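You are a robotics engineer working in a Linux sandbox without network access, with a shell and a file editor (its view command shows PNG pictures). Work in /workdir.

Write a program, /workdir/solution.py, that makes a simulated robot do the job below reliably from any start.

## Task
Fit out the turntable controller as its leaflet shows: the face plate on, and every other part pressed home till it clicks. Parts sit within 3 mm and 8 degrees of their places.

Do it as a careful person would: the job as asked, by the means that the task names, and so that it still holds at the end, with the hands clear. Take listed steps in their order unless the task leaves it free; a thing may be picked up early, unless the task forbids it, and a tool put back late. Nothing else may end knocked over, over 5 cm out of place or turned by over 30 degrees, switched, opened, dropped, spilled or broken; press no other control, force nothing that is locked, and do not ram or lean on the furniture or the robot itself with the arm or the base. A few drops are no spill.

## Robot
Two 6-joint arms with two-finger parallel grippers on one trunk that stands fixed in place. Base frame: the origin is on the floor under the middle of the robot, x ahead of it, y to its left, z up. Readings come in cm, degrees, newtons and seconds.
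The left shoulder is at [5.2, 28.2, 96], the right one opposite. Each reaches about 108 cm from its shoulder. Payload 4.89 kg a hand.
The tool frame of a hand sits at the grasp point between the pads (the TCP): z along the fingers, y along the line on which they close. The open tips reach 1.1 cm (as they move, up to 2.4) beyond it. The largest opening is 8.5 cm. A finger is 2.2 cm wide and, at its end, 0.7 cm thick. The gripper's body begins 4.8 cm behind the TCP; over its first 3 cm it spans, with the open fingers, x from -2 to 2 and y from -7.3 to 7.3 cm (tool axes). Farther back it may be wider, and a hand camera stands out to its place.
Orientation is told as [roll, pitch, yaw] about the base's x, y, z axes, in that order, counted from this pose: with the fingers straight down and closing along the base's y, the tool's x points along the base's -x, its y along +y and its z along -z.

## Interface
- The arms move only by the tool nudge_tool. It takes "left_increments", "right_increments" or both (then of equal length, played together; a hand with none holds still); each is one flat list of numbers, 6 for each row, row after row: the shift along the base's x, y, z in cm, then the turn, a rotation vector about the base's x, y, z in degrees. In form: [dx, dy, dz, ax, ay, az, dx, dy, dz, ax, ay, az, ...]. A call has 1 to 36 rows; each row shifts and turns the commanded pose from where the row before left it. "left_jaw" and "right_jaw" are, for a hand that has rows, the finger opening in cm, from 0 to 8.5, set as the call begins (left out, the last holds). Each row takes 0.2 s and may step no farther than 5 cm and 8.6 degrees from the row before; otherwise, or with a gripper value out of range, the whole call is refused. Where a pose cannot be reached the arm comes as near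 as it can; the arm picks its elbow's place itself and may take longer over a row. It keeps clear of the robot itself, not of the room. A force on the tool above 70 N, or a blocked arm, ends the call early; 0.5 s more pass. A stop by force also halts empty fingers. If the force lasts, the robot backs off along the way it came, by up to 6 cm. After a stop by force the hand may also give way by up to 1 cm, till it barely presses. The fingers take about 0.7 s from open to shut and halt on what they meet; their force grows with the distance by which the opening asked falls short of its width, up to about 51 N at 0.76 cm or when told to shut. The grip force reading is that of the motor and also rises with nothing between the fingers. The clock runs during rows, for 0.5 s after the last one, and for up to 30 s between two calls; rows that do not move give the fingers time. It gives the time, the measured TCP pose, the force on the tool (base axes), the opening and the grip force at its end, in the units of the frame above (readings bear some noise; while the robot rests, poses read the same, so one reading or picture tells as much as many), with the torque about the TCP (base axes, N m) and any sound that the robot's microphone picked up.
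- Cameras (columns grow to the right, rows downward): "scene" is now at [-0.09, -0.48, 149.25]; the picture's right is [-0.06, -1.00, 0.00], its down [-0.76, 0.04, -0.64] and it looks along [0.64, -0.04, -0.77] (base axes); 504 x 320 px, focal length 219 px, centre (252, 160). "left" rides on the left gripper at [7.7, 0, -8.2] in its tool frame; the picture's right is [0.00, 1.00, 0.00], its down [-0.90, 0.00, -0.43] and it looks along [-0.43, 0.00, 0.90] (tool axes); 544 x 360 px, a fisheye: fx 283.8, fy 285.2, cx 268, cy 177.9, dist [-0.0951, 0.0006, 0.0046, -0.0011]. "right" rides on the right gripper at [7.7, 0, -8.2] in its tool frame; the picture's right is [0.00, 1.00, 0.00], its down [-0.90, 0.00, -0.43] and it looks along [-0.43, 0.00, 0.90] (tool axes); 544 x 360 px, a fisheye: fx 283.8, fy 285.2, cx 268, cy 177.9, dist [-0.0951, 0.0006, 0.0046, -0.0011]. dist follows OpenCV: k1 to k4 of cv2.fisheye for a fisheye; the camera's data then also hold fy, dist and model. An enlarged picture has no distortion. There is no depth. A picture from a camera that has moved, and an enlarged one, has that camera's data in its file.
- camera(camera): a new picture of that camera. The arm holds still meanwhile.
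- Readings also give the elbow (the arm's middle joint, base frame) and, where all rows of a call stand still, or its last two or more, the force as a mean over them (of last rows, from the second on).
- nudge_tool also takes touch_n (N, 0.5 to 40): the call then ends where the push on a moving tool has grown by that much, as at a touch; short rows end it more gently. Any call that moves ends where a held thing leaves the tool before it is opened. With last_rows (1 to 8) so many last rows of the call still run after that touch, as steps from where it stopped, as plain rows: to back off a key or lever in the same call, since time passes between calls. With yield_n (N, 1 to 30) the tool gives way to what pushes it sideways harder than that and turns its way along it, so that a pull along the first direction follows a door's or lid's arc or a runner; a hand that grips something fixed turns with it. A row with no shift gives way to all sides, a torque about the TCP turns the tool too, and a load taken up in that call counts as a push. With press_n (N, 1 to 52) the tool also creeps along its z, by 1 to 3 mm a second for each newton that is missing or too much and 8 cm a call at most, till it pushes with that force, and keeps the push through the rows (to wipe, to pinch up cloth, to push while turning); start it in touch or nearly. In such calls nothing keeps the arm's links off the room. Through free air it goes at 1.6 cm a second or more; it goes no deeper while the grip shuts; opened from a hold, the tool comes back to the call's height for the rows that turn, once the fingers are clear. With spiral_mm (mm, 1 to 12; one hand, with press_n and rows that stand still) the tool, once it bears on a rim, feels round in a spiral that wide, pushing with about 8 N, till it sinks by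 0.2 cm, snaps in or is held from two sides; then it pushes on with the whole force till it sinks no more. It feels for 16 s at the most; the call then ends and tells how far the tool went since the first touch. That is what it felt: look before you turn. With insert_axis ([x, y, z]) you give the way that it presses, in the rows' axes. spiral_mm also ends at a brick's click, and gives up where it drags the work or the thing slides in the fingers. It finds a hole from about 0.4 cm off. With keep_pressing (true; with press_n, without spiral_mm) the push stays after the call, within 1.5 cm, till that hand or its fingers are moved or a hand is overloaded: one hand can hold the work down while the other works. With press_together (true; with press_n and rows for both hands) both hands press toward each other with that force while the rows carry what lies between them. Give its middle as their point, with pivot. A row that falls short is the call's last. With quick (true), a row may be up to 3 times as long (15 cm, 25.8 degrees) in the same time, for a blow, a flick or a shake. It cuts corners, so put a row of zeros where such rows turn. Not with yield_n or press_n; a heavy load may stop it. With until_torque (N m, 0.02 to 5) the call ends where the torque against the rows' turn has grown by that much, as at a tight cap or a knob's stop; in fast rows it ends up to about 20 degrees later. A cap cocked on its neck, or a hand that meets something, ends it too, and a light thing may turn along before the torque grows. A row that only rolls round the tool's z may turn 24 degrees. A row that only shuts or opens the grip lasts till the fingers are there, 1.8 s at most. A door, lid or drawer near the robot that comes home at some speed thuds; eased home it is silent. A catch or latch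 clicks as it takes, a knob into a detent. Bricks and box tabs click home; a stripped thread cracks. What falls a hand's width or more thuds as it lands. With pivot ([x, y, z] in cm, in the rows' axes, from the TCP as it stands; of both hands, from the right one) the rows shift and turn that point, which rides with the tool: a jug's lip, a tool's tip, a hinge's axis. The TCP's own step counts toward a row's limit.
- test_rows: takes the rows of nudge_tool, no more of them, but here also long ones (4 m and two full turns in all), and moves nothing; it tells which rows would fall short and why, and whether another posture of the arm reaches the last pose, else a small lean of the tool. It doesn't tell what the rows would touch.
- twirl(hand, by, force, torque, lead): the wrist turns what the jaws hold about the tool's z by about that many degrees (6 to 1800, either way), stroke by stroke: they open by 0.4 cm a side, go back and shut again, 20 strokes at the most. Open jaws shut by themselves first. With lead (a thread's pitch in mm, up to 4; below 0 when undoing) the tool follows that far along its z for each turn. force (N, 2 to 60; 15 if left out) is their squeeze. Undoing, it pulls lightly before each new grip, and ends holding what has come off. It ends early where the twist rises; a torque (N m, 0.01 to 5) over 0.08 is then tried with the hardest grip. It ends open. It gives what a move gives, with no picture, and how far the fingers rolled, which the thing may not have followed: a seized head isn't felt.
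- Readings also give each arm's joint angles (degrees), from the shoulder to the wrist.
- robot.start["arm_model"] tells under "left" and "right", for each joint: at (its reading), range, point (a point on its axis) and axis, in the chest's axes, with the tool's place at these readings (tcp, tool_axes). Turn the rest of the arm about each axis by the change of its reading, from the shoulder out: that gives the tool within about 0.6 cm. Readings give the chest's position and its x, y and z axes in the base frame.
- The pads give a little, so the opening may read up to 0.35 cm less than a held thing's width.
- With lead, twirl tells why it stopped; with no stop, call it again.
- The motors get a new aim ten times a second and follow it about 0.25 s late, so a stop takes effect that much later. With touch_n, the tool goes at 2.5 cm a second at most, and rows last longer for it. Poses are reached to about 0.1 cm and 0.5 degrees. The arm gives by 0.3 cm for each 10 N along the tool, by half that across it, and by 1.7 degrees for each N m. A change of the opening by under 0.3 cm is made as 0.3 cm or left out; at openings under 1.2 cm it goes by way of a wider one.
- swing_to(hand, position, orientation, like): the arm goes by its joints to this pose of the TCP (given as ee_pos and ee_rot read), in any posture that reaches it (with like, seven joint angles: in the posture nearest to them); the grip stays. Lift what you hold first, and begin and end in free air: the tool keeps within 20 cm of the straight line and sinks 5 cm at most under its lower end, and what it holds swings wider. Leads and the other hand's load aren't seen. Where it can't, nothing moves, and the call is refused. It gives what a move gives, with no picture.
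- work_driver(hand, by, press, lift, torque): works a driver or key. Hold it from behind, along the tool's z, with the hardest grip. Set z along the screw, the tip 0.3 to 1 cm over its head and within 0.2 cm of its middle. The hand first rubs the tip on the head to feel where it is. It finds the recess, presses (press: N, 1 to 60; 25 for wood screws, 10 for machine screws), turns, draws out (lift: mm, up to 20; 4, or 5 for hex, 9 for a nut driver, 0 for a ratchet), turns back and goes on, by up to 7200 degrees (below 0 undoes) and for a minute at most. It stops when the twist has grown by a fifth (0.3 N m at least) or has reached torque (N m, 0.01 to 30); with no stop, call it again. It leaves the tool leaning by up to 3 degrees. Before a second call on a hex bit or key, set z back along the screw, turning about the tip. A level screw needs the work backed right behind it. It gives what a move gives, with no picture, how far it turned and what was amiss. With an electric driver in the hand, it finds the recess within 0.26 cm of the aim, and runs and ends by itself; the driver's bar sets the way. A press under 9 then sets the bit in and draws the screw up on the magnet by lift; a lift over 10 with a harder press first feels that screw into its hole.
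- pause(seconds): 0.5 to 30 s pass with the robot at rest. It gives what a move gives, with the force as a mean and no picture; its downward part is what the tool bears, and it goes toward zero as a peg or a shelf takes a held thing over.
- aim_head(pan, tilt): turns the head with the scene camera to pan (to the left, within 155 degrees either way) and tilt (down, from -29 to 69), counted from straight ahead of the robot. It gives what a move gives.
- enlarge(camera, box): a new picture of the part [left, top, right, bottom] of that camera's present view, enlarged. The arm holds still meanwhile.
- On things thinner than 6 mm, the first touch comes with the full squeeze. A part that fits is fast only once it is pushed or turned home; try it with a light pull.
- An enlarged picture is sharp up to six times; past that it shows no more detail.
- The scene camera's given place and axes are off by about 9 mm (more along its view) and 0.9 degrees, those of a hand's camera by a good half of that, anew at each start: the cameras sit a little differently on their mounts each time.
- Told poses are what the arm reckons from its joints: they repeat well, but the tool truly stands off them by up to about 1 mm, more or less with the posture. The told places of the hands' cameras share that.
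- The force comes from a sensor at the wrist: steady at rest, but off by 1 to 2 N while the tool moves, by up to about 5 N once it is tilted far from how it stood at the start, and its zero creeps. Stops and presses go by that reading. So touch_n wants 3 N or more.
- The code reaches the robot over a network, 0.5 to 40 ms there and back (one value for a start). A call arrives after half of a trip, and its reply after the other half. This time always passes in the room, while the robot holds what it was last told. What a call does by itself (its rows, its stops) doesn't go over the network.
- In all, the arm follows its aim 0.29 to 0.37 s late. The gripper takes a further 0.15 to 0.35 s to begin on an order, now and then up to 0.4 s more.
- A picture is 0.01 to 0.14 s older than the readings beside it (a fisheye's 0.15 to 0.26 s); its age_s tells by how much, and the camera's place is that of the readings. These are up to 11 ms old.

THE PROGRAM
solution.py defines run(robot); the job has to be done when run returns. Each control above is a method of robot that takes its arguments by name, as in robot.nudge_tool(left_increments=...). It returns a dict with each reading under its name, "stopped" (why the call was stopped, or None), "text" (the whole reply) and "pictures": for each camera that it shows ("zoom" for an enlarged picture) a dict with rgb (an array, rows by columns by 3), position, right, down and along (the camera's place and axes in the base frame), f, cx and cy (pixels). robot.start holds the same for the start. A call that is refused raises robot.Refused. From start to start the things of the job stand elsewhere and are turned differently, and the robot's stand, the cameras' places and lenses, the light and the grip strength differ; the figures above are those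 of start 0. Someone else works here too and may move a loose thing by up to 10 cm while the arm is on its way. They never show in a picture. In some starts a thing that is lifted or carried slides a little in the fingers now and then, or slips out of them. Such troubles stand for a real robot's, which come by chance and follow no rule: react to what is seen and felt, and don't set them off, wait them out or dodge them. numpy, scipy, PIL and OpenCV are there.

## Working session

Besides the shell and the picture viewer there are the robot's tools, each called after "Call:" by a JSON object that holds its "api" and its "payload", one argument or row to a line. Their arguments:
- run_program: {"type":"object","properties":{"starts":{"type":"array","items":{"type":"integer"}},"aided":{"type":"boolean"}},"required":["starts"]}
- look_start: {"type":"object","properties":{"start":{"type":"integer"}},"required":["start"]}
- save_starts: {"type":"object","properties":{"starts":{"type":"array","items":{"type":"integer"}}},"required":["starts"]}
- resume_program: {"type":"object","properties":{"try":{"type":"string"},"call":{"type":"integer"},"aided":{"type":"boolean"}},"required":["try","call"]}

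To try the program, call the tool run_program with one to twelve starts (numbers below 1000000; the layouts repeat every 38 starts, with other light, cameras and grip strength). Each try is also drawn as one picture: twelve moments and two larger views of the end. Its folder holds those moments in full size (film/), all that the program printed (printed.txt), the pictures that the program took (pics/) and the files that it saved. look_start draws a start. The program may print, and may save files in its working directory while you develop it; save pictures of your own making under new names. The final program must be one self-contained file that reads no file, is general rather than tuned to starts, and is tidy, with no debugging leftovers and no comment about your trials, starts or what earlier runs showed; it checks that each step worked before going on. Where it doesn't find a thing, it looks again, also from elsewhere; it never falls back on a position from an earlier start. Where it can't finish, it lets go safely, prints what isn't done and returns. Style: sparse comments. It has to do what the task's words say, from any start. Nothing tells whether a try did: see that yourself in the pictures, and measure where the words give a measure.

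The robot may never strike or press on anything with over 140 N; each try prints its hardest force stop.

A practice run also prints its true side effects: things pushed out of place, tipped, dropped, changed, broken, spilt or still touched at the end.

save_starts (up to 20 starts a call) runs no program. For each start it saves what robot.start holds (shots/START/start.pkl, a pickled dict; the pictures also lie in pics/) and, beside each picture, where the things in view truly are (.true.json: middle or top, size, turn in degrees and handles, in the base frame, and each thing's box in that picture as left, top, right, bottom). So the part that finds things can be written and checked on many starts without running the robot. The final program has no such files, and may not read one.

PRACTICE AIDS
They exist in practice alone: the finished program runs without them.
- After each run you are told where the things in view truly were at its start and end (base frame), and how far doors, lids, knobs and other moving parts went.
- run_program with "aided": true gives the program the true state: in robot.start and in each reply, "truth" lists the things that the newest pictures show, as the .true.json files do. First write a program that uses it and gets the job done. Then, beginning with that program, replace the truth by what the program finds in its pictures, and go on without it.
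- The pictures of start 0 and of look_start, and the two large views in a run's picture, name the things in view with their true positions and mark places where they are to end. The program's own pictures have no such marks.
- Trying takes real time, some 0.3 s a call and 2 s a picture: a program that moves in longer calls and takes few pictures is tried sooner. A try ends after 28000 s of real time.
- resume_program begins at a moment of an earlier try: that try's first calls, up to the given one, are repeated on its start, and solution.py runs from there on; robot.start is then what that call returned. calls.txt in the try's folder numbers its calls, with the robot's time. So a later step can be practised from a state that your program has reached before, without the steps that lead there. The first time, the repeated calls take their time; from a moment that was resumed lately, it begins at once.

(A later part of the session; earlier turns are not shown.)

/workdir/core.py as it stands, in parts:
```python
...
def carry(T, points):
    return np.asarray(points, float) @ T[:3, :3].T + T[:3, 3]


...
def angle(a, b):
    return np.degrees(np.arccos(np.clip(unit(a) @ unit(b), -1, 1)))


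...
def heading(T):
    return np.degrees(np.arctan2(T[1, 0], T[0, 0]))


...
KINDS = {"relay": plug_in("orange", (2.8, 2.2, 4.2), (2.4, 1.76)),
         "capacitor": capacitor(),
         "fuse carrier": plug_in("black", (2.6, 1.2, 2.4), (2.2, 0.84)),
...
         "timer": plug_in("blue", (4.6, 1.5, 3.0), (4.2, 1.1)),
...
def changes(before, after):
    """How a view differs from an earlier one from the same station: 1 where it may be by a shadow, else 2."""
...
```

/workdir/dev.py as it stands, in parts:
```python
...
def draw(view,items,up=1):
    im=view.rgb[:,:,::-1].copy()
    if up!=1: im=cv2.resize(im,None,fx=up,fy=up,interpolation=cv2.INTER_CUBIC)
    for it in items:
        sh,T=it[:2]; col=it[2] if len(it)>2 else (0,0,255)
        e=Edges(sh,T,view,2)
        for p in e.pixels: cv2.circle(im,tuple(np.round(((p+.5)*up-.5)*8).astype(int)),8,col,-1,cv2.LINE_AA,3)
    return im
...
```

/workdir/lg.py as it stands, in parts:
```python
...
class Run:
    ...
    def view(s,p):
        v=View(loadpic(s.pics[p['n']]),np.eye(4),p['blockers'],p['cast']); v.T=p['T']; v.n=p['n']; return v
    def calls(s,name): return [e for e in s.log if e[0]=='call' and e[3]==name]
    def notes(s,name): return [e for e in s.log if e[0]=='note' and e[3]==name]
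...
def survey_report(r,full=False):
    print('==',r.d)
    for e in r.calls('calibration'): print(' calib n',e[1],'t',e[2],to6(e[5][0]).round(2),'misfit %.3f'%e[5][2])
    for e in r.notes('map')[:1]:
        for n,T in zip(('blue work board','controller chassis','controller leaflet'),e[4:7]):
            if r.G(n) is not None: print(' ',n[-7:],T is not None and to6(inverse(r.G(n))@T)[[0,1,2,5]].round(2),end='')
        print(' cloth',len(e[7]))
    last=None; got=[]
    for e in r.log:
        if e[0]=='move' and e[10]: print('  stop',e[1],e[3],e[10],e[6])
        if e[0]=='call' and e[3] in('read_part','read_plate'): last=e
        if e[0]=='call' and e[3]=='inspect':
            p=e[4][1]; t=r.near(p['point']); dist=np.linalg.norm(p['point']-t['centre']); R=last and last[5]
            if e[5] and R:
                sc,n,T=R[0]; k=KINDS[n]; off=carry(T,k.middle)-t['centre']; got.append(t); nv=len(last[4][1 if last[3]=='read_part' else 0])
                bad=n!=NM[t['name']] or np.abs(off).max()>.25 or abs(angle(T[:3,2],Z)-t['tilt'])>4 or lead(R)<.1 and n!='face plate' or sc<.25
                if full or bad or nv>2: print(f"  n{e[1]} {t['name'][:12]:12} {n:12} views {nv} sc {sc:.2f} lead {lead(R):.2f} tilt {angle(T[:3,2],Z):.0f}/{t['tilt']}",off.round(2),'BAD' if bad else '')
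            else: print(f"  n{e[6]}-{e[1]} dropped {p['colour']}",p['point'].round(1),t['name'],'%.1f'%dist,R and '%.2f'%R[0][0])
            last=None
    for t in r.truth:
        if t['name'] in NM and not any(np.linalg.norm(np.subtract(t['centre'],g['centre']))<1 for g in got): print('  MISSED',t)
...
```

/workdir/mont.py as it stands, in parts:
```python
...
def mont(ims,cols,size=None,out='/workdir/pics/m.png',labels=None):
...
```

```bash
cd /workdir && cat src/d_models.py src/c_view.py src/b_shape.py; ls runs/022_start0/pics | awk -F_ '$1>755 && $1<802' | head -40
```

```text
# ---------------------------------------------------------------- the kit, in cm

PCB, RIM, SHOULDER = 2.8, 3.6, 4.55
BORES = {"relay": ((-7.4, 4.6), (2.46, 1.82)), "fuse 1": ((2.2, 4.6), (2.26, 0.91)),
         "fuse 2": ((6.8, 4.6), (2.26, 0.91)), "short": ((-7.4, 0.4), (1.58, 1.06)),
         "long": ((-2.2, 0.4), (3.10, 1.06)), "timer": ((5.0, 0.4), (4.26, 1.16))}
CAP_RING, SHAFTS, LAMP = (-2.6, 4.6), ((-6.2, -4.6), (-0.4, -4.6)), (6.2, -4.6)


def chassis_shape():
    s = Shape(0.35)
    s.frame((0, 0, PCB - 0.31), (21, 14.4), (1, 0), (0, 1), 0.15)
    s.rows[:, 13] = 0
    s.frame((0, 0, PCB), (20.4, 13.8), (1, 0), (0, 1))
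    s.solid_box((0, 0, PCB / 2), (21, 14.4, PCB), 0.3)
    s.step = 0.2
    for (x, y), bore in BORES.values():
        outer = np.add(bore, 0.64)
        s.frame((x, y, RIM), outer, (1, 0), (0, 1))
        s.frame((x, y, RIM - 0.1), bore, (0, 1))
        s.solid_box((x, y, (PCB + RIM - 0.1) / 2), (*outer, RIM - 0.1 - PCB))
    s.ring((*CAP_RING, RIM), 1.535, (1, 0), (0, 1)).ring((*CAP_RING, RIM), 1.26, (0, 1))
    s.solid_box((*CAP_RING, PCB + 0.35), (2.6, 2.6, 0.7))
    for xy in SHAFTS + (LAMP,):
        s.ring((*xy, SHOULDER), 0.94, (1, 0), (0, 1)).rod(xy, 0.94, PCB, SHOULDER)
    for xy in SHAFTS:
        s.ring((*xy, 6.05), 0.3, (1, 0), (1, 1), crease=False).rod(xy, 0.3, 4.95, 6.05)
        s.rod(xy, 0.46, SHOULDER, 4.95)
    return s.ring((*LAMP, 5.55), 0.52, (1, 0), (1, 1)).rod(LAMP, 0.52, SHOULDER, 5.55)


CHASSIS = chassis_shape()


class Kind:
    """A kind of part. Its frame has the origin under its foot and z up, as it sits when fitted."""

    def __init__(self, colour, shape, size, grip, round=False):
        self.colour, self.shape, self.size = colour, shape, np.array(size, float)
        self.grip, self.round = grip, round
        self.middle = np.array([0, 0, size[2] / 2])
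        self.corners = np.vstack(shape.corners)
        self.radius = np.linalg.norm(self.corners - self.middle, axis=1).max()


def plug_in(colour, size, foot, screws=0):
    s = Shape(0.15).block((0, 0), size[:2], 0.82, size[2], 0.05)
    s.frame((0, 0, 0), np.subtract(foot, 0.16), (1, -0.4), (0, -1))
    for i in (-1, 1):
        for j in (-1, 1):
            xy = (i * foot[0] / 2, j * foot[1] / 2)
            s.line((*xy, 0.2), (*xy, 0.8), i * X, j * Y)
    for n in range(screws):
        s.ring((0.76 * (n - (screws - 1) / 2), 0, size[2] + 0.03), 0.28, (0, 1))
    s.solid_box((0, 0, 0.45), (*foot, 0.9), 0.07)
    return Kind(colour, s, size, (0.85, size[2]))


def capacitor():
    s = Shape(0.15).rod((0, 0), 1.24, 0, 3.9, 0.15)
    s.ring((0, 0, 3.74), 1.24, (1, 0), (0, 1), 0.16, False).ring((0, 0, 3.9), 0.99, (0, 1))
    s.ring((0, 0, 0), 1.12, (1, -1), (0, -1)).ring((0, 0, 0.15), 1.24, (1, 0), (1, -1), crease=False)
    return Kind("purple", s, (2.48, 2.48, 3.9), (0.9, 3.75), True)


def knob():
    s = Shape(0.12).rod((0, 0), 1.08, 0, 1.2).rod((0, 0), 1.01, 1.1, 1.6, 0.15)
    s.ring((0, 0, 1.44), 1.01, (1, 0), (0, 1), 0.16, False).ring((0, 0, 1.6), 0.76, (0, 1))
    s.ring((0, 0, 0), 1.08, (1, 0), (0, -1))
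    return Kind("black", s, (2.18, 2.18, 1.6), (0, 1.25), True)


def lens():
    s = Shape(0.12).rod((0, 0), 0.84, 0, 0.95).ring((0, 0, 0), 0.84, (1, 0), (0, -1))
    for a in np.radians(np.arange(5, 90, 10)):
        normals = [(np.cos(b) / 0.84, np.sin(b) / 0.68) for b in (a - 0.087, a + 0.087)]
        s.ring((0, 0, 0.95 + 0.68 * np.sin(a)), 0.84 * np.cos(a), *normals, crease=False)
    s.corners.append(s.rows[s.rows[:, 2] > 1.1, :3][::3])
    return Kind("red", s, (1.68, 1.68, 1.62), (0, 1.05), True)


def face_plate():
    s = Shape(0.3).frame((0, 0, 1.5), (19.2, 4), (1, 0), (0, 1)).solid_box((0, 0, 0.75), (19.2, 4, 1.5))
    for j in (-1, 1):
        s.line((-9.6, 2 * j, 0), (9.6, 2 * j, 0), j * Y)
    s.step = 0.1
    for (x, _), radius in zip(SHAFTS + (LAMP,), (0.48, 0.48, 0.545)):
        s.ring((x, 0, 1.5), radius, (0, 1))
    return Kind("white", s, (19.2, 4, 1.5), (0, 1.5))


KINDS = {"relay": plug_in("orange", (2.8, 2.2, 4.2), (2.4, 1.76)),
         "capacitor": capacitor(),
         "fuse carrier": plug_in("black", (2.6, 1.2, 2.4), (2.2, 0.84)),
         "short plug": plug_in("green", (1.72, 1.3, 2.39), (1.52, 1.0), 2),
         "long plug": plug_in("green", (3.22, 1.3, 2.39), (3.04, 1.0), 4),
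         "timer": plug_in("blue", (4.6, 1.5, 3.0), (4.2, 1.1)),
         "face plate": face_plate(), "knob": knob(), "lens": lens()}

# ---------------------------------------------------------------- matching shapes to pictures

def told_camera(picture):
    axes = np.column_stack([picture["right"], picture["down"], picture["along"]])
    return pose(Rotation.from_matrix(axes).as_matrix(), picture["position"])


class View:
    """An undistorted picture, where it was taken from, and the solids that block it."""

    def __init__(self, picture, correction=np.eye(4), blockers=(), cast=np.zeros(2)):
        self.rgb = np.ascontiguousarray(picture["rgb"])
        self.soft = cv2.GaussianBlur(self.rgb.astype(np.float32), (0, 0), 0.9)
        self.cast = cast
        self.f = picture["f"]
        self.centre = np.array([picture["cx"], picture["cy"]]) - 0.5
        self.size = np.array(self.rgb.shape[1::-1])
        self.told = told_camera(picture)
        self.T = self.told @ correction
        self.blockers = list(blockers)
        self.news = None

    @property
    def eye(self):
        return self.T[:3, 3]

    def within(self, T):
        """The same view, told in the frame that stands at pose T."""
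        view, R = copy.copy(self), T[:3, :3]
        view.T = inverse(T) @ self.T
        view.blockers = [np.column_stack([s[:, :3] @ R, s[:, 3] - s[:, :3] @ T[:3, 3]]) for s in self.blockers]
        return view

    def local(self, points):
        return (np.asarray(points, float) - self.eye) @ self.T[:3, :3]

    def project(self, points):
        q = self.local(points)
        return self.centre + self.f * q[..., :2] / np.maximum(q[..., 2:], 1e-3)

    def rays(self, pixels):
        q = (np.asarray(pixels, float) - self.centre) / self.f
        return unit(np.concatenate([q, np.ones_like(q[..., :1])], -1) @ self.T[:3, :3].T)

    def on_level(self, pixels, z):
        d = self.rays(pixels)
        return self.eye + d * (z - self.eye[2]) / np.minimum(d[..., 2:], -1e-3)

    def shows(self, pixels, border=3):
        return ((pixels > border) & (pixels < self.size - 1 - border)).all(-1)

    def scale(self, point):
        return self.f / max(self.local(point)[2], 1.0)

    def unblocked(self):
        grid = np.stack(np.meshgrid(*(spaced(0, n, 8) for n in self.size)), -1)
        covered = hidden(self.eye + 20 * self.rays(grid.reshape(-1, 2)), self.eye, self.blockers)
        return cv2.resize(np.float32(~covered).reshape(grid.shape[:2]), tuple(self.size.tolist()))

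    def sample(self, pixels, image=None):
        px = np.asarray(pixels, np.float32)
        return cv2.remap(self.soft if image is None else image, px[..., 0], px[..., 1],
                         cv2.INTER_LINEAR, borderMode=cv2.BORDER_REPLICATE)


class Edges:
    """A shape's visible edges in one view, with the picture's contrast across each."""

    def __init__(self, shape, T, view, reach, judge=None):
        rows, points, across = shape.outline(carry(inverse(T), view.eye))
        world = carry(T, points)
        pixels = view.project(world)
        keep = view.shows(pixels) & ~hidden(world, view.eye, view.blockers)
        self.view, self.rows, self.points = view, rows[keep], points[keep]
        self.pixels = pixels[keep]
        if not keep.any():
            return
        ray = unit(world[keep] - view.eye)
        out = across[keep] @ T[:3, :3].T
        along = view.project(world[keep] + 0.01 * np.cross(ray, out)) - self.pixels
        self.normal = unit(along[:, ::-1] * [1, -1])
        self.normal[((view.project(world[keep] + 0.01 * out) - self.pixels) * self.normal).sum(1) < 0] *= -1
        stride = max(1.0, reach / 14)
        steps = np.arange(-int(reach / stride) - 2, int(reach / stride) + 3) * stride
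        line = self.pixels[:, None] + steps[None, :, None] * self.normal[:, None]
        side = 2.0 * self.normal[:, None, ::-1] * [1, -1]
        colour = (view.sample(line - side) + view.sample(line) + view.sample(line + side)) / 3
        change = np.linalg.norm(colour[:, 2:] - colour[:, :-2], axis=2)
        change /= np.sqrt(colour[:, 1:-1].mean(2) / 128 + 0.1)
        low, mid, high = change[:, :-2], change[:, 1:-1], change[:, 2:]
        peak = (mid > low) & (mid >= high) & view.shows(line[:, 2:-2], 1)
        self.offset = steps[2:-2] + stride * 0.5 * (low - high) / np.minimum(low - 2 * mid + high, -1e-6) * peak
        self.strength = peak * mid ** 2 / (mid ** 2 + 14.0 ** 2)
        if judge:
            self.strength *= judge(self, colour)

    def pull(self, pixels, sigma):
        """For edges now at these pixels: the way to the likeliest match, and how sure it is."""
        gap = self.offset - ((pixels - self.pixels) * self.normal).sum(1)[:, None]
        weight = self.strength * np.exp(-0.5 * (gap / sigma) ** 2)
        total = weight.sum(1)
        return (weight * gap).sum(1) / (total + 1e-9), total / (total + 0.25), weight.max(1)


def match(shape, T, views, sigmas, give=(2.0, 20.0), anchor=None, judge=None):
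    """Moves pose T till the shape's edges lie on the pictures' edges.

    sigmas: the search widths in cm, round by round. give: how far the pose may stray from the
    anchor, in cm and degrees (one value each, or one for each of the base's axes).
    Returns the pose and the share of its edges that the pictures bear out.
    """
    anchor = T if anchor is None else anchor
    stiffness = 1 / np.concatenate([np.broadcast_to(give[0], 3), np.radians(np.broadcast_to(give[1], 3))]) ** 2
    support = []
    for sigma in sigmas:
        widths = [max(sigma * v.scale(T[:3, 3]), 0.9) for v in views]
        found = [(Edges(shape, T, v, 2.5 * w + 1, judge), w) for v, w in zip(views, widths)]
        for _ in range(3):
            stray = np.concatenate([anchor[:3, 3] - T[:3, 3], np.radians(turn_between(T, anchor))])
            H, g, support = np.diag(stiffness), stiffness * stray, []
            for edges, width in found:
                if not len(edges.rows):
                    continue
                view, world = edges.view, carry(T, edges.points)
                gap, sure, best = edges.pull(view.project(world), width)
                q = view.local(world)
                slope = np.column_stack([edges.normal, -(edges.normal * q[:, :2]).sum(1) / q[:, 2]])
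                slope = (slope * view.f / q[:, 2:]) @ view.T[:3, :3].T
                J = np.hstack([slope, np.cross(world - T[:3, 3], slope)])
                w = sure / (2 * width) ** 2
                H, g = H + (J.T * w) @ J, g + J.T @ (w * gap)
                support.append(best)
            d = np.linalg.solve(H, g)
            T = pose(cv2.Rodrigues(d[3:])[0] @ T[:3, :3], T[:3, 3] + d[:3])
    return T, float(np.concatenate(support).mean()) if support else 0.0


# ---------------------------------------------------------------- shapes

class Shape:
    """Edge samples to match in pictures, and convex solids that hide what lies behind them.

    A sample holds a point, its tangent, the normals of its two faces, the edge's rounding,
    and whether it also shows as a crease when both faces are in view.
    """

    def __init__(self, step=0.2):
        self.step = step
        self.rows = np.zeros((0, 14))
        self.solids = []
        self.corners = []

    def add(self, points, tangent, a, b, rounding=0.0, crease=True):
        n = len(points)
        columns = [np.broadcast_to(v, (n, 3)) for v in (points, tangent, a, b)]
        self.rows = np.vstack([self.rows, np.hstack(columns + [np.tile([rounding, crease], (n, 1))])])
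        return self

    def line(self, p, q, a, b=None, rounding=0.0, crease=True):
        p, q = np.array(p, float), np.array(q, float)
        length = np.linalg.norm(q - p)
        points = p + np.outer(spaced(0, length, self.step), unit(q - p))
        return self.add(points, unit(q - p), a, a if b is None else b, rounding, crease)

    def frame(self, middle, size, a, b=None, rounding=0.0):
        """A level rectangle; its face normals are given as (outward, upward)."""
        b = a if b is None else b
        for out, along in ((X, Y), (-X, Y), (Y, X), (-Y, X)):
            mid = np.array(middle) + out * (np.abs(out[:2]) @ size / 2 - rounding)
            half = along * (along[:2] @ size / 2 - rounding)
            self.line(mid - half, mid + half, unit(a[0] * out + a[1] * Z), unit(b[0] * out + b[1] * Z), rounding)
        return self

    def ring(self, middle, radius, a, b=None, rounding=0.0, crease=True):
        """A level circle; its face normals are given as (outward, upward)."""
        b = a if b is None else b
        t = spaced(0, 2 * np.pi, min(0.4, self.step / radius))
        out = np.stack([np.cos(t), np.sin(t), 0 * t], 1)
        return self.add(np.array(middle) + (radius - rounding) * out, np.cross(Z, out),
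                        unit(a[0] * out + a[1] * Z), unit(b[0] * out + b[1] * Z), rounding, crease)

    def block(self, xy, size, low, high, rounding=0.0, under=True):
        x, y = xy
        self.frame((x, y, high - rounding), size, (1, 0), (0, 1), rounding)
        if under:
            self.frame((x, y, low + rounding), size, (1, 0), (0, -1), rounding)
        for i in (-1, 1):
            for j in (-1, 1):
                c = (x + i * (size[0] / 2 - rounding), y + j * (size[1] / 2 - rounding))
                self.line((*c, low + rounding), (*c, high - rounding), i * X, j * Y, rounding)
        return self.solid_box((x, y, (low + high) / 2), (*size, high - low), rounding / 2)

    def rod(self, xy, radius, low, high, rounding=0.0):
        """The two side outlines of an upright cylinder."""
        axis = np.array([(*xy, z) for z in spaced(low + rounding, high - rounding, self.step)])
        for side in (Z, -Z):
            self.add(axis, side, 0 * Z, 0 * Z, radius)
        t = np.arange(16) * np.pi / 8
        out = np.stack([np.cos(t), np.sin(t), 0 * t], 1)
        reach = out[:, :2] @ xy + 0.97 * radius - rounding / 2 - 0.02
        caps = [[0, 0, 1, high - rounding / 2 - 0.02], [0, 0, -1, -low - rounding / 2 - 0.02]]
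        self.solids.append(np.vstack([np.column_stack([out, reach]), caps]))
        self.corners.append(np.vstack([radius * out + (*xy, z) for z in (low, high)]))
        return self

    def solid_box(self, middle, size, shrink=0.0):
        normals = np.vstack([np.eye(3), -np.eye(3)])
        half = np.array(size) / 2
        self.solids.append(np.column_stack([normals, normals @ middle + np.tile(half, 2) - shrink - 0.02]))
        self.corners.append(middle + half * np.array([(i, j, k) for i in (-1, 1) for j in (-1, 1) for k in (-1, 1)]))
        return self

    def placed(self, T):
        """The solids as they stand at pose T."""
        return [np.column_stack([s[:, :3] @ T[:3, :3].T, s[:, 3] + s[:, :3] @ T[:3, :3].T @ T[:3, 3]])
                for s in self.solids]

    def joined(self, other, T):
        """This shape with another one at pose T."""
        both, rows = Shape(), other.rows.copy()
        rows[:, :12] = (rows[:, :12].reshape(-1, 3) @ T[:3, :3].T).reshape(-1, 12)
        rows[:, :3] += T[:3, 3]
        both.rows, both.solids = np.vstack([self.rows, rows]), self.solids + other.placed(T)
        return both

    def outline(self, eye):
        """The edges that face an eye at this point: their rows, their points, and the ways across them."""
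        P, T, A, B = (self.rows[:, i:i + 3] for i in (0, 3, 6, 9))
        rounding, crease = self.rows[:, 12], self.rows[:, 13] > 0
        ray = unit(P - eye)
        a, b = -(A * ray).sum(1), -(B * ray).sum(1)
        round_side = ~A.any(1)
        contour = ((a > 0) != (b > 0)) | round_side
        across = unit(np.cross(T, ray))
        across[(across * (A + B)).sum(1) < 0] *= -1
        points = P + rounding[:, None] * np.where(contour[:, None], across, unit(A + B))
        keep = (contour | (crease & (np.minimum(a, b) > 0.05))) & (np.abs((T * ray).sum(1)) < 0.95)
        rows = np.flatnonzero(keep)
        rows = rows[~hidden(points[rows], eye, self.solids)]
        return rows, points[rows], across[rows]


def hidden(points, eye, solids):
    """Which points have one of the solids between them and the eye."""
    out = np.zeros(len(points), bool)
    ray = eye - points
    for s in solids:
        slope = ray @ s[:, :3].T
        slope[np.abs(slope) < 1e-9] = 1e-9
        t = (s[:, 3] - points @ s[:, :3].T) / slope
        enter = np.where(slope < 0, t, 0).max(1)
        leave = np.where(slope > 0, t, 1).min(1)
        out |= np.maximum(enter, 0) < np.minimum(leave, 1)
    return out

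757_zoom.json
757_zoom.png
760_zoom.json
760_zoom.png
763_zoom.json
763_zoom.png
766_zoom.json
766_zoom.png
769_zoom.json
769_zoom.png
772_zoom.json
772_zoom.png
784_zoom.json
784_zoom.png
787_zoom.json
787_zoom.png
790_zoom.json
790_zoom.png
793_zoom.json
793_zoom.png
796_zoom.json
796_zoom.png
801_zoom.json
801_zoom.png
```

```bash
cd /workdir && cat dev.py mont.py | head -70; cat v9.py | head -60; python3 - <<'E'
from lg import *
r=Run('runs/022_start0')
for e in r.notes('truth'):
    if 755<e[1]<1040:
        for t in e[4]:
            if t['name']=='face plate': print(e[1],t['centre'],t['yaw'],t.get('tilt'),t.get('foot_top_z'))
E
```

```text
from core import *
import pickle,json,mont
from scipy.optimize import least_squares
np.set_printoptions(precision=3,suppress=True,linewidth=170)
def draw(view,items,up=1):
    im=view.rgb[:,:,::-1].copy()
    if up!=1: im=cv2.resize(im,None,fx=up,fy=up,interpolation=cv2.INTER_CUBIC)
    for it in items:
        sh,T=it[:2]; col=it[2] if len(it)>2 else (0,0,255)
        e=Edges(sh,T,view,2)
        for p in e.pixels: cv2.circle(im,tuple(np.round(((p+.5)*up-.5)*8).astype(int)),8,col,-1,cv2.LINE_AA,3)
    return im
def v6(x): return pose(Rotation.from_rotvec(x[3:6],degrees=True).as_matrix(),x[:3])
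def to6(T): return np.concatenate([T[:3,3],Rotation.from_matrix(T[:3,:3]).as_rotvec(degrees=True)])
def loadpic(path):
    d=json.load(open(path[:-4]+'.json')); d={k:(np.array(v) if isinstance(v,list) else v) for k,v in d.items()}; d['rgb']=cv2.imread(path)[:,:,::-1]; return d
import sys,cv2,numpy as np
def mont(ims,cols,size=None,out='/workdir/pics/m.png',labels=None):
    if size is None: size=(max(i.shape[1] for i in ims),max(i.shape[0] for i in ims))
    T=[]
    for k,i in enumerate(ims):
        s=min(size[0]/i.shape[1],size[1]/i.shape[0]); j=cv2.resize(i,(int(i.shape[1]*s),int(i.shape[0]*s)),interpolation=cv2.INTER_AREA if s<1 else cv2.INTER_LINEAR)
        t=np.zeros((size[1],size[0],3),np.uint8); t[:j.shape[0],:j.shape[1]]=j
        if labels: cv2.putText(t,str(labels[k]),(3,14),0,0.45,(0,255,255),1)
        T.append(t)
    while len(T)%cols: T.append(np.zeros_like(T[0]))
    cv2.imwrite(out,np.vstack([np.hstack(T[i:i+cols]) for i in range(0,len(T),cols)]))
if __name__=='__main__':
    cols=int(sys.argv[1]); w=int(sys.argv[2]); fs=sys.argv[3:]
    ims=[cv2.imread(f) for f in fs]
    mont(ims,cols,(w,int(w*ims[0].shape[0]/ims[0].shape[1])),labels=[f.split('/')[-1][:-4] for f in fs])
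from lg import *
for d in sorted(sum((glob.glob(p) for p in sys.argv[1:]),[])):
    r=Run(d); out=[]; sp=[]
    checks={e[1]:e for e in r.notes('check')}
    for e in r.notes('review')[1:]:
        st=e[5]; ch=st['chassis']; k=len(st['fitted'])
        if k>10: continue
        if not(e[1] in checks and checks[e[1]][7]) and not(d.endswith('26') and k==7): continue
        step=LEAFLET[k]; vs=[r.view(p) for p in e[4].values()]
        seat=step.seat
        a=match(step.kind.shape,ch@seat,vs,(0.14,0.08,0.05,0.03),(0.3,5))
        off=[np.linalg.norm(carry(p['chassis'],seat[:3,3])-carry(ch,seat[:3,3])) for p in e[4].values()]
        for v,p in zip(vs,e[4].values()): v.T=ch@inverse(p['chassis'])@v.T
        b=match(step.kind.shape,ch@seat,vs,(0.14,0.08,0.05,0.03),(0.3,5))
        out.append('%.2f/%.2f'%(a[1],b[1])); sp.append(max(off))
    print(d[5:],*out,'spread %.2f'%np.median(sp))
759 [62.1, -5.1, 78.8] -2.0 20 [74.9, 82.7]
762 [62.1, -5.1, 78.8] -2.0 20 [74.9, 82.7]
765 [62.1, -5.1, 78.8] -2.0 20 [74.9, 82.7]
768 [62.1, -5.1, 78.8] -2.0 20 [74.9, 82.7]
771 [62.1, -5.1, 78.8] -2.0 20 [74.9, 82.7]
774 [62.1, -5.1, 78.8] -2.0 20 [74.9, 82.7]
778 [62.1, -5.1, 78.8] -2.0 20 [74.9, 82.7]
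785 [62.1, -5.1, 78.8] -2.0 20 [74.9, 82.7]
788 [62.1, -5.1, 78.8] -2.0 20 [74.9, 82.7]
791 [62.1, -5.1, 78.8] -2.0 20 [74.9, 82.7]
794 [62.1, -5.1, 78.8] -2.0 20 [74.9, 82.7]
797 [62.1, -5.1, 78.8] -2.0 20 [74.9, 82.7]
800 [62.1, -5.1, 78.8] -2.0 20 [74.9, 82.7]
806 [62.1, -5.1, 78.8] -2.0 20 [74.9, 82.7]
809 [62.1, -5.1, 78.8] -2.0 20 [74.9, 82.7]
812 [62.1, -5.1, 78.8] -2.0 20 [74.9, 82.7]
815 [62.1, -5.1, 78.8] -2.0 20 [74.9, 82.7]
818 [62.1, -5.1, 78.8] -2.0 20 [74.9, 82.7]
823 [62.1, -5.1, 78.8] -2.0 20 [74.9, 82.7]
837 [62.7, -6.7, 78.8] 20.0 19 [74.9, 82.6]
840 [62.7, -6.7, 78.8] 20.0 19 [74.9, 82.6]
843 [62.7, -6.7, 78.8] 20.0 19 [74.9, 82.6]
846 [62.7, -6.7, 78.8] 20.0 19 [74.9, 82.6]
849 [62.7, -6.7, 78.8] 20.0 19 [74.9, 82.6]
852 [62.7, -6.7, 78.8] 20.0 19 [74.9, 82.6]
856 [62.7, -6.7, 78.8] 20.0 19 [74.9, 82.6]
864 [62.6, -6.7, 78.8] 21.0 19 [74.9, 82.6]
867 [62.6, -6.7, 78.8] 21.0 19 [74.9, 82.6]
870 [62.6, -6.7, 78.8] 21.0 19 [74.9, 82.6]
873 [62.6, -6.7, 78.8] 21.0 19 [74.9, 82.6]
876 [62.6, -6.7, 78.8] 21.0 19 [74.9, 82.6]
879 [62.6, -6.7, 78.8] 21.0 19 [74.9, 82.6]
885 [62.6, -6.7, 78.8] 21.0 19 [74.9, 82.6]
890 [62.6, -6.7, 78.8] 21.0 19 [74.9, 82.6]
893 [62.6, -6.7, 78.8] 21.0 19 [74.9, 82.6]
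896 [62.6, -6.7, 78.8] 21.0 19 [74.9, 82.6]
899 [62.6, -6.7, 78.8] 21.0 19 [74.9, 82.6]
902 [62.6, -6.7, 78.8] 21.0 19 [74.9, 82.6]
905 [62.6, -6.7, 78.8] 21.0 19 [74.9, 82.6]
909 [62.6, -6.7, 78.8] 21.0 19 [74.9, 82.6]
920 [62.6, -6.7, 78.8] 21.0 19 [74.9, 82.6]
923 [62.6, -6.7, 78.8] 21.0 19 [74.9, 82.6]
926 [62.6, -6.7, 78.8] 21.0 19 [74.9, 82.6]
929 [62.6, -6.7, 78.8] 21.0 19 [74.9, 82.6]
932 [62.6, -6.7, 78.8] 21.0 19 [74.9, 82.6]
935 [62.6, -6.7, 78.8] 21.0 19 [74.9, 82.6]
941 [62.6, -6.7, 78.8] 21.0 19 [74.9, 82.6]
954 [62.6, -6.7, 78.8] 21.0 19 [74.9, 82.6]
957 [62.6, -6.7, 78.8] 21.0 19 [74.9, 82.6]
960 [62.6, -6.7, 78.8] 21.0 19 [74.9, 82.6]
963 [62.6, -6.7, 78.8] 21.0 19 [74.9, 82.6]
966 [62.6, -6.7, 78.8] 21.0 19 [74.9, 82.6]
969 [62.6, -6.7, 78.8] 21.0 19 [74.9, 82.6]
973 [62.6, -6.7, 78.8] 21.0 19 [74.9, 82.6]
984 [62.6, -6.7, 78.8] 21.0 19 [74.9, 82.6]
987 [62.6, -6.7, 78.8] 21.0 19 [74.9, 82.6]
990 [62.6, -6.7, 78.8] 21.0 19 [74.9, 82.6]
993 [62.6, -6.7, 78.8] 21.0 19 [74.9, 82.6]
996 [62.6, -6.7, 78.8] 21.0 19 [74.9, 82.6]
999 [62.6, -6.7, 78.8] 21.0 19 [74.9, 82.6]
1003 [62.6, -6.7, 78.8] 21.0 19 [74.9, 82.6]
1011 [62.6, -6.7, 78.8] 21.0 19 [74.9, 82.6]
1014 [62.6, -6.7, 78.8] 21.0 19 [74.9, 82.6]
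1017 [62.6, -6.7, 78.8] 21.0 19 [74.9, 82.6]
1020 [62.6, -6.7, 78.8] 21.0 19 [74.9, 82.6]
1023 [62.6, -6.7, 78.8] 21.0 19 [74.9, 82.6]
1026 [62.6, -6.7, 78.8] 21.0 19 [74.9, 82.6]
1032 [62.6, -6.7, 78.8] 21.0 19 [74.9, 82.6]
```

```bash
cd /workdir && python3 mont.py 3 420 runs/022_start0/pics/{757,760,763,766,769,772}_zoom.png; grep -l "DROP" /dev/null; python3 - <<'E'
from lg import *
for d in sorted(glob.glob('runs/0[12]*_start*')):
    if not os.path.exists(d+'/log.pkl') or d<'runs/015': continue
    try: r=Run(d)
    except Exception as e: continue
    n=[e[1] for e in r.notes('search') if e[4]=='face plate']
    if n: print(d,n)
E
```

```text
runs/018_start3 [1020, 1035, 1089, 1107, 1152]
runs/018_start8 [970]
runs/019_start3 [932]
runs/019_start4 [778]
runs/022_start0 [774, 800, 852, 879, 905, 935, 969, 999, 1026]
runs/022_start2 [1011]
runs/022_start3 [1035]
runs/022_start4 [927, 945, 963, 981, 999, 1017, 1035, 1053, 1071, 1089, 1107, 1125, 1143, 1161]
```

View /workdir/pics/m.png

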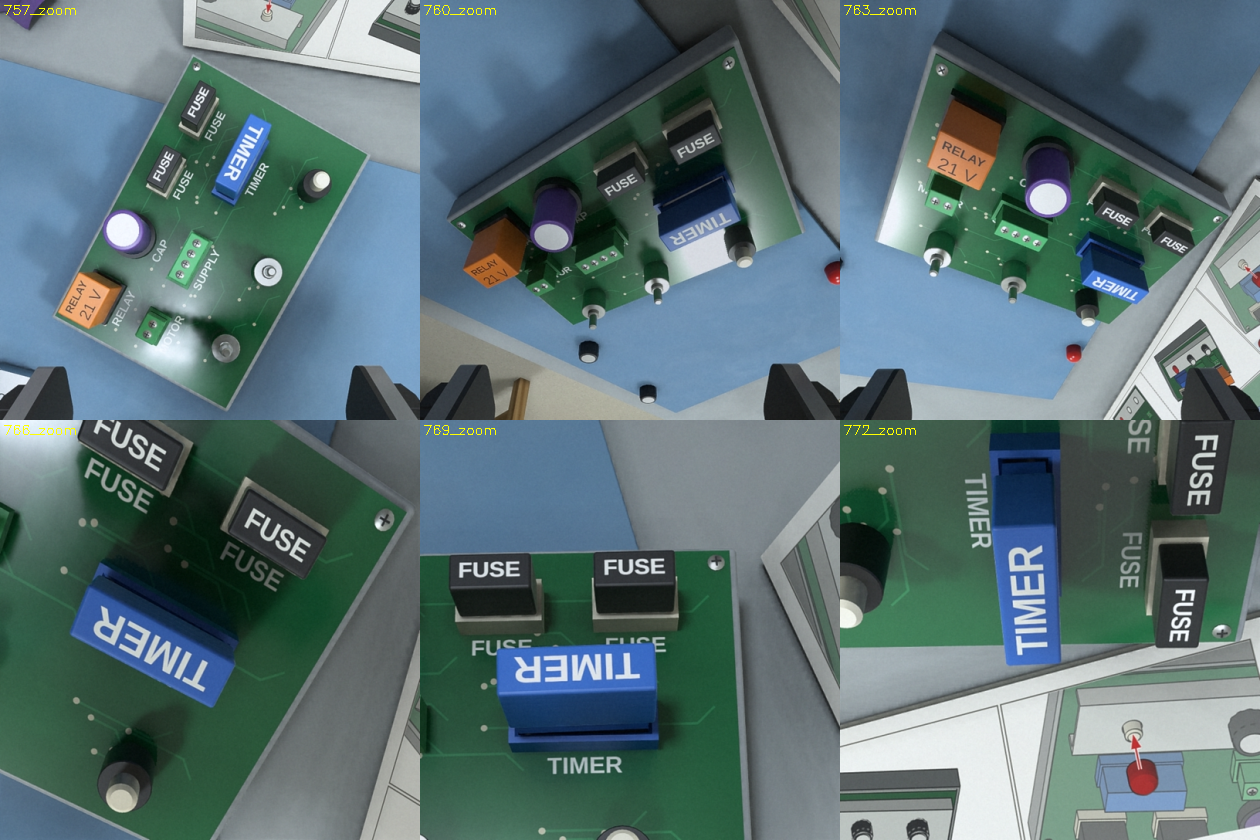

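```bash
cd /workdir && cat > w1.py <<'E'
from lg import *
# plate readings after a fall, against the truth
def cases():
    for d in ['018_start3','018_start8','019_start3','019_start4','022_start0','022_start2','022_start3','022_start4']+[x[5:] for x in sorted(glob.glob('runs/0*_start*')) if x>'runs/023' and os.path.exists(x+'/log.pkl')]:
        r=Run('runs/'+d)
        for e in r.calls('read_part'):
            if e[4][0]==['face plate']:
                ts=[t for n in r.notes('truth') if e[1]-20<=n[1]<=e[1] for t in n[4] if t['name']=='face plate']
                if ts: yield d,r,e,ts[-1]
def views_of(r,e):
    s=next(n for n in r.notes('search') if n[1]>=e[1])
    vs=[r.view(p) for p in e[4][1]]
    for v in vs: v.news=np.zeros(v.rgb.shape[:2],np.uint8)
    for k,p in s[6].items():
        if k in s[5]:
            a=r.view(s[5][k]); a.chassis=s[5][k]['chassis']
            for v in vs:
                if v.n==p['n']: v.chassis=p['chassis']; v.news=changes(a,v)
    return vs,s
def err(T,t):
    k=KINDS['face plate']; return np.linalg.norm(carry(T,k.middle)-t['centre']),angle(T[:3,2],Z)-t['tilt'],(heading(T)-t['yaw']+180)%360-180
if __name__=='__main__':
    for d,r,e,t in cases():
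        R=e[5]; print(d,e[1],t['centre'],t['yaw'],t['tilt'],'views',len(e[4][1]),[(round(s,2),*np.round(err(T,t),1).tolist()) for s,_,T in R[:3]])
E
python3 w1.py; python3 - <<'E'
from w1 import *
for d,r,e,t in cases():
    if d=='022_start0' and e[1]==774:
        vs,s=views_of(r,e); mont.mont([draw(v,[(KINDS['face plate'].shape,e[5][0][2])]) for v in vs],3,(420,420))
E
cat src/g_colour.py
```

```text
018_start3 1020 [72.0, 1.9, 79.0] -44.0 0 views 5 [(np.float64(-0.06), 0.4, 177.1, 0.6), (np.float64(-0.21), 1.4, 101.2, 179.2), (np.float64(-0.25), 0.4, 6.1, 175.9)]
018_start3 1035 [72.0, 1.9, 79.0] -44.0 0 views 5 [(np.float64(-0.26), 0.4, 6.7, 176.1), (np.float64(-0.27), 0.4, 1.0, 175.9), (np.float64(-0.33), 0.5, 177.7, 176.3)]
018_start3 1089 [72.4, 2.6, 79.7] -45.0 49 views 5 [(np.float64(0.05), 0.0, 82.8, 0.2), (np.float64(-0.22), 0.3, 5.0, -179.8), (np.float64(-0.59), 0.3, 42.9, -177.9)]
018_start8 970 [77.5, -10.1, 81.5] 30.0 25 views 5 [(np.float64(0.44), 0.1, -0.8, 0.6), (np.float64(0.36), 0.1, -1.7, 0.6), (np.float64(0.07), 0.4, 146.1, 0.6)]
019_start3 932 [72.0, 1.9, 79.0] -45.0 0 views 6 [(np.float64(0.68), 0.1, 0.5, -0.0), (np.float64(0.68), 0.1, 0.5, -0.0), (np.float64(0.68), 0.1, 0.5, -0.0)]
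019_start4 778 [62.1, -4.1, 79.0] -45.0 0 views 6 [(np.float64(0.59), 0.0, 0.8, 0.2), (np.float64(0.59), 0.0, 0.8, 0.2), (np.float64(0.59), 0.0, 0.8, 0.2)]
022_start0 774 [62.1, -5.1, 78.8] -2.0 20 views 6 [(np.float64(-0.13), 2.4, -14.9, 0.4), (np.float64(-0.16), 2.3, -14.1, -179.6), (np.float64(-0.21), 1.3, -17.3, -3.0)]
022_start0 800 [62.1, -5.1, 78.8] -2.0 20 views 6 [(np.float64(-0.12), 1.6, -15.4, -2.8), (np.float64(-0.14), 1.6, -15.2, 177.1), (np.float64(-0.23), 1.7, 10.9, -178.0)]
022_start0 852 [62.7, -6.7, 78.8] 20.0 19 views 6 [(np.float64(-0.12), 1.1, 0.8, 10.7), (np.float64(-0.16), 0.3, 14.2, 0.9), (np.float64(-0.17), 1.1, 0.4, -169.9)]
022_start0 879 [62.6, -6.7, 78.8] 21.0 19 views 6 [(np.float64(-0.1), 1.1, 0.9, 9.7), (np.float64(-0.14), 2.5, -16.5, -175.8), (np.float64(-0.15), 2.5, -18.1, 3.6)]
022_start0 905 [62.6, -6.7, 78.8] 21.0 19 views 6 [(np.float64(-0.16), 2.5, -17.6, -178.4), (np.float64(-0.16), 2.5, -18.0, 2.0), (np.float64(-0.17), 1.1, 1.6, 9.9)]
022_start0 935 [62.6, -6.7, 78.8] 21.0 19 views 6 [(np.float64(-0.09), 2.1, -16.3, -1.5), (np.float64(-0.1), 2.1, -16.7, 178.5), (np.float64(-0.11), 2.4, -17.9, -178.3)]
022_start0 969 [62.6, -6.7, 78.8] 21.0 19 views 6 [(np.float64(-0.09), 2.1, -16.3, -1.6), (np.float64(-0.1), 2.1, -16.3, 178.4), (np.float64(-0.13), 1.1, 1.1, 10.0)]
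022_start0 999 [62.6, -6.7, 78.8] 21.0 19 views 6 [(np.float64(-0.12), 1.0, 0.7, 9.3), (np.float64(-0.13), 2.5, -17.9, 2.0), (np.float64(-0.13), 2.5, -17.5, -178.4)]
022_start0 1026 [62.6, -6.7, 78.8] 21.0 19 views 6 [(np.float64(-0.03), 0.7, -2.4, 6.0), (np.float64(-0.08), 2.1, -17.1, -1.7), (np.float64(-0.09), 0.6, -2.4, -174.5)]
022_start2 1011 [60.8, -2.0, 80.6] -45.0 0 views 6 [(np.float64(0.72), 0.1, 0.1, -0.9), (np.float64(0.72), 0.1, 0.1, -0.9), (np.float64(0.58), 0.1, 0.1, 179.1)]
022_start3 1035 [72.0, 1.9, 79.0] -44.0 0 views 6 [(np.float64(0.65), 0.1, 0.4, -0.4), (np.float64(0.65), 0.1, 0.4, -0.4), (np.float64(0.65), 0.1, 0.4, -0.4)]
022_start4 927 [54.6, -4.5, 75.6] -45.0 180 views 6 [(np.float64(0.1), 0.3, -178.3, 1.1), (np.float64(0.03), 0.2, -174.7, -1.5), (np.float64(0.03), 0.6, -177.5, 177.9)]
022_start4 945 [54.6, -4.5, 75.6] -45.0 180 views 6 [(np.float64(0.1), 0.1, -178.1, -1.1), (np.float64(0.06), 0.3, -178.7, 1.1), (np.float64(0.02), 0.2, -176.2, 178.7)]
022_start4 963 [54.6, -4.5, 75.6] -45.0 180 views 6 [(np.float64(0.1), 0.3, -178.4, 1.0), (np.float64(0.06), 0.1, -175.6, -1.0), (np.float64(0.02), 0.2, -179.6, -178.8)]
022_start4 981 [54.6, -4.5, 75.6] -45.0 180 views 6 [(np.float64(0.09), 0.3, -178.2, 1.1), (np.float64(0.03), 0.2, -177.8, -178.9), (np.float64(0.03), 0.2, -175.7, -1.4)]
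022_start4 999 [54.6, -4.5, 75.6] -45.0 180 views 6 [(np.float64(0.17), 0.1, -178.3, -179.2), (np.float64(0.17), 0.2, -178.2, 0.9), (np.float64(0.12), 0.3, -178.3, 1.0)]
022_start4 1017 [54.6, -4.5, 75.6] -45.0 180 views 6 [(np.float64(0.12), 0.3, -178.5, 1.0), (np.float64(0.07), 0.1, -174.7, -1.5), (np.float64(0.06), 0.6, -177.7, 178.0)]
022_start4 1035 [54.6, -4.5, 75.6] -45.0 180 views 6 [(np.float64(0.11), 0.4, -177.9, -1.9), (np.float64(0.02), 0.7, -174.5, 0.4), (np.float64(0.01), 0.6, -176.9, 177.4)]
022_start4 1053 [54.6, -4.5, 75.6] -45.0 180 views 6 [(np.float64(0.15), 0.1, -178.4, -179.1), (np.float64(0.14), 0.2, -178.3, 0.9), (np.float64(0.06), 0.3, -178.6, 1.0)]
022_start4 1071 [54.6, -4.5, 75.6] -45.0 180 views 6 [(np.float64(0.15), 0.3, -178.3, 1.0), (np.float64(0.04), 0.2, -179.3, -178.8), (np.float64(0.03), 0.4, -175.2, 0.9)]
022_start4 1089 [54.6, -4.5, 75.6] -45.0 180 views 6 [(np.float64(0.11), 0.3, -178.3, 0.9), (np.float64(0.03), 0.2, -179.1, -178.9), (np.float64(0.0), 0.4, -175.3, 0.9)]
022_start4 1107 [54.6, -4.5, 75.6] -45.0 180 views 6 [(np.float64(0.16), 0.3, -178.3, -1.6), (np.float64(0.07), 0.6, -177.6, 178.0), (np.float64(-0.02), 0.4, -178.7, 1.2)]
022_start4 1125 [54.6, -4.5, 75.6] -45.0 180 views 6 [(np.float64(-0.01), 0.4, -179.2, 1.2), (np.float64(-0.04), 0.2, -178.8, -178.4), (np.float64(-0.16), 2.6, -155.6, 179.4)]
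022_start4 1143 [54.6, -4.5, 75.6] -45.0 180 views 6 [(np.float64(0.11), 0.3, -178.2, 1.1), (np.float64(0.05), 0.2, -179.2, -178.9), (np.float64(0.0), 0.7, -174.6, 0.3)]
022_start4 1161 [54.6, -4.5, 75.6] -45.0 180 views 6 [(np.float64(0.12), 0.3, -178.4, 1.0), (np.float64(0.07), 0.2, -175.3, -1.5), (np.float64(0.06), 0.5, -177.7, 178.1)]

# ---------------------------------------------------------------- colours

BOARD_TINT = np.array([-0.23, 0.16])
HUES = {"red": (0, 24), "orange": (-52, 26), "green": (-148, 30), "purple": (70, 38), "blue": (130, 24)}


def tint(rgb):
    """Red and blue against green, as logarithms: zero for grey, and the same in sun and shade."""
    level = np.log(rgb + 4.0)
    return level[..., ::2] - level[..., 1:2]


def colour_cast(view, board):
    """A camera's cast, from the commonest tint on the work board; the old value where little of that shows."""
    points = carry(board, [(x, y, 0) for x in range(-29, 30) for y in range(-13, 14)])
    pixels = view.project(points)
    seen = view.shows(pixels) & ~hidden(points, view.eye, view.blockers)
    tints = tint(view.sample(pixels[None])[0]) - BOARD_TINT
    tints = tints[seen & (np.linalg.norm(tints, axis=1) < 0.27)]
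    alike = np.linalg.norm(tints[:, None] - tints, axis=2) < 0.06
    if alike.sum(1).max(initial=0) < 80:
        return view.cast
    return np.median(tints[alike[alike.sum(1).argmax()]], axis=0)


def surroundings(view, scale):
    """The prevailing colour of the 8 cm round each pixel; scale is in pixels per cm."""
    small = cv2.resize(view.rgb, None, fx=min(1, 3 / scale), fy=min(1, 3 / scale), interpolation=cv2.INTER_AREA)
    ground = cv2.medianBlur(cv2.copyMakeBorder(small, *[12] * 4, cv2.BORDER_REFLECT), 25)[12:-12, 12:-12]
    return cv2.resize(np.float32(ground) + 1, view.rgb.shape[1::-1])


def colour_mask(view, colour, scale, strict=False):
    """The pixels of a colour; in a view that tells what is new, only the new ones. Strict leaves out shadows."""
    tints = tint(cv2.GaussianBlur(view.soft, (0, 0), 0.8)) - view.cast
    u, v = tints[..., 0], tints[..., 1]
    depth = np.hypot(u, v)
    if colour == "board":
        mask = np.linalg.norm(tints - 0.95 * BOARD_TINT, axis=2) < 0.13
    elif colour in ("white", "black") and view.news is not None:
        mask = depth < (0.19 if colour == "white" else np.interp(view.soft.max(2), (25, 55), (0.6, 0.22)))
    elif colour == "white":
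        mask = (depth < 0.12) & (view.soft.mean(2) > 70)
    elif colour == "black":
        ground, dark = surroundings(view, scale), 0.42 if strict else 0.6
        ratio = view.soft.mean(2) / ground.mean(2)
        greyer = (tint(ground) - view.cast - tints) @ unit(BOARD_TINT) > 0.14
        mask = ((depth < 0.17) & (ratio < np.where(greyer, 0.88, dark))) | ((depth < 0.5) & (ratio < 0.6 * dark))
    else:
        hue, width = HUES[colour]
        mask = (np.abs((np.degrees(np.arctan2(v, u)) - hue + 180) % 360 - 180) < width) & (depth > 0.27)
        if colour == "blue":
            mask &= v + 0.45 * u > 0.16
    return np.uint8(mask if view.news is None else mask & (view.news > strict))


def blobs(mask, scale, thin=0.2):
    """The outlines of a mask's patches, without anything thinner than so many cm."""
    size = 2 * int(thin * scale / 2) + 1
    mask = cv2.morphologyEx(mask, cv2.MORPH_CLOSE, np.ones((3, 3), np.uint8))
    for outline in cv2.findContours(mask, cv2.RETR_EXTERNAL, cv2.CHAIN_APPROX_NONE)[0]:
        if cv2.contourArea(outline) > 0.02 * scale ** 2:
            cv2.drawContours(mask, [outline], 0, 1, -1)
    mask = cv2.morphologyEx(mask, cv2.MORPH_OPEN, cv2.getStructuringElement(cv2.MORPH_ELLIPSE, (size, size)))
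    found = cv2.findContours(mask, cv2.RETR_EXTERNAL, cv2.CHAIN_APPROX_NONE)[0]
    return [c[:, 0].astype(np.float32) for c in found if cv2.contourArea(c) > 0.3 * scale ** 2]


def footprint(points):
    """The pose and size of the smallest level rectangle round these points, with x along its length."""
    middle, size, yaw = cv2.minAreaRect(np.float32(points[:, :2]))
    return pose(turn(Z, yaw + 90 * (size[1] > size[0])), (*middle, points[:, 2].mean())), np.sort(size)[::-1]


def outline_near(view, colour, point, reach, strict=False):
    """The patch of this colour that lies at a point, or within reach of it."""
    scale, pixel = view.scale(point), tuple(view.project(point))
    found = blobs(colour_mask(view, colour, scale, strict), scale, 0.55 if colour == "black" else 0.2)
    found = [(cv2.pointPolygonTest(cv2.convexHull(c), pixel, True) / scale, c) for c in found]
    inside, outline = max(found, key=lambda pair: pair[0], default=(-99, None))
    return outline if inside > -reach else None
```

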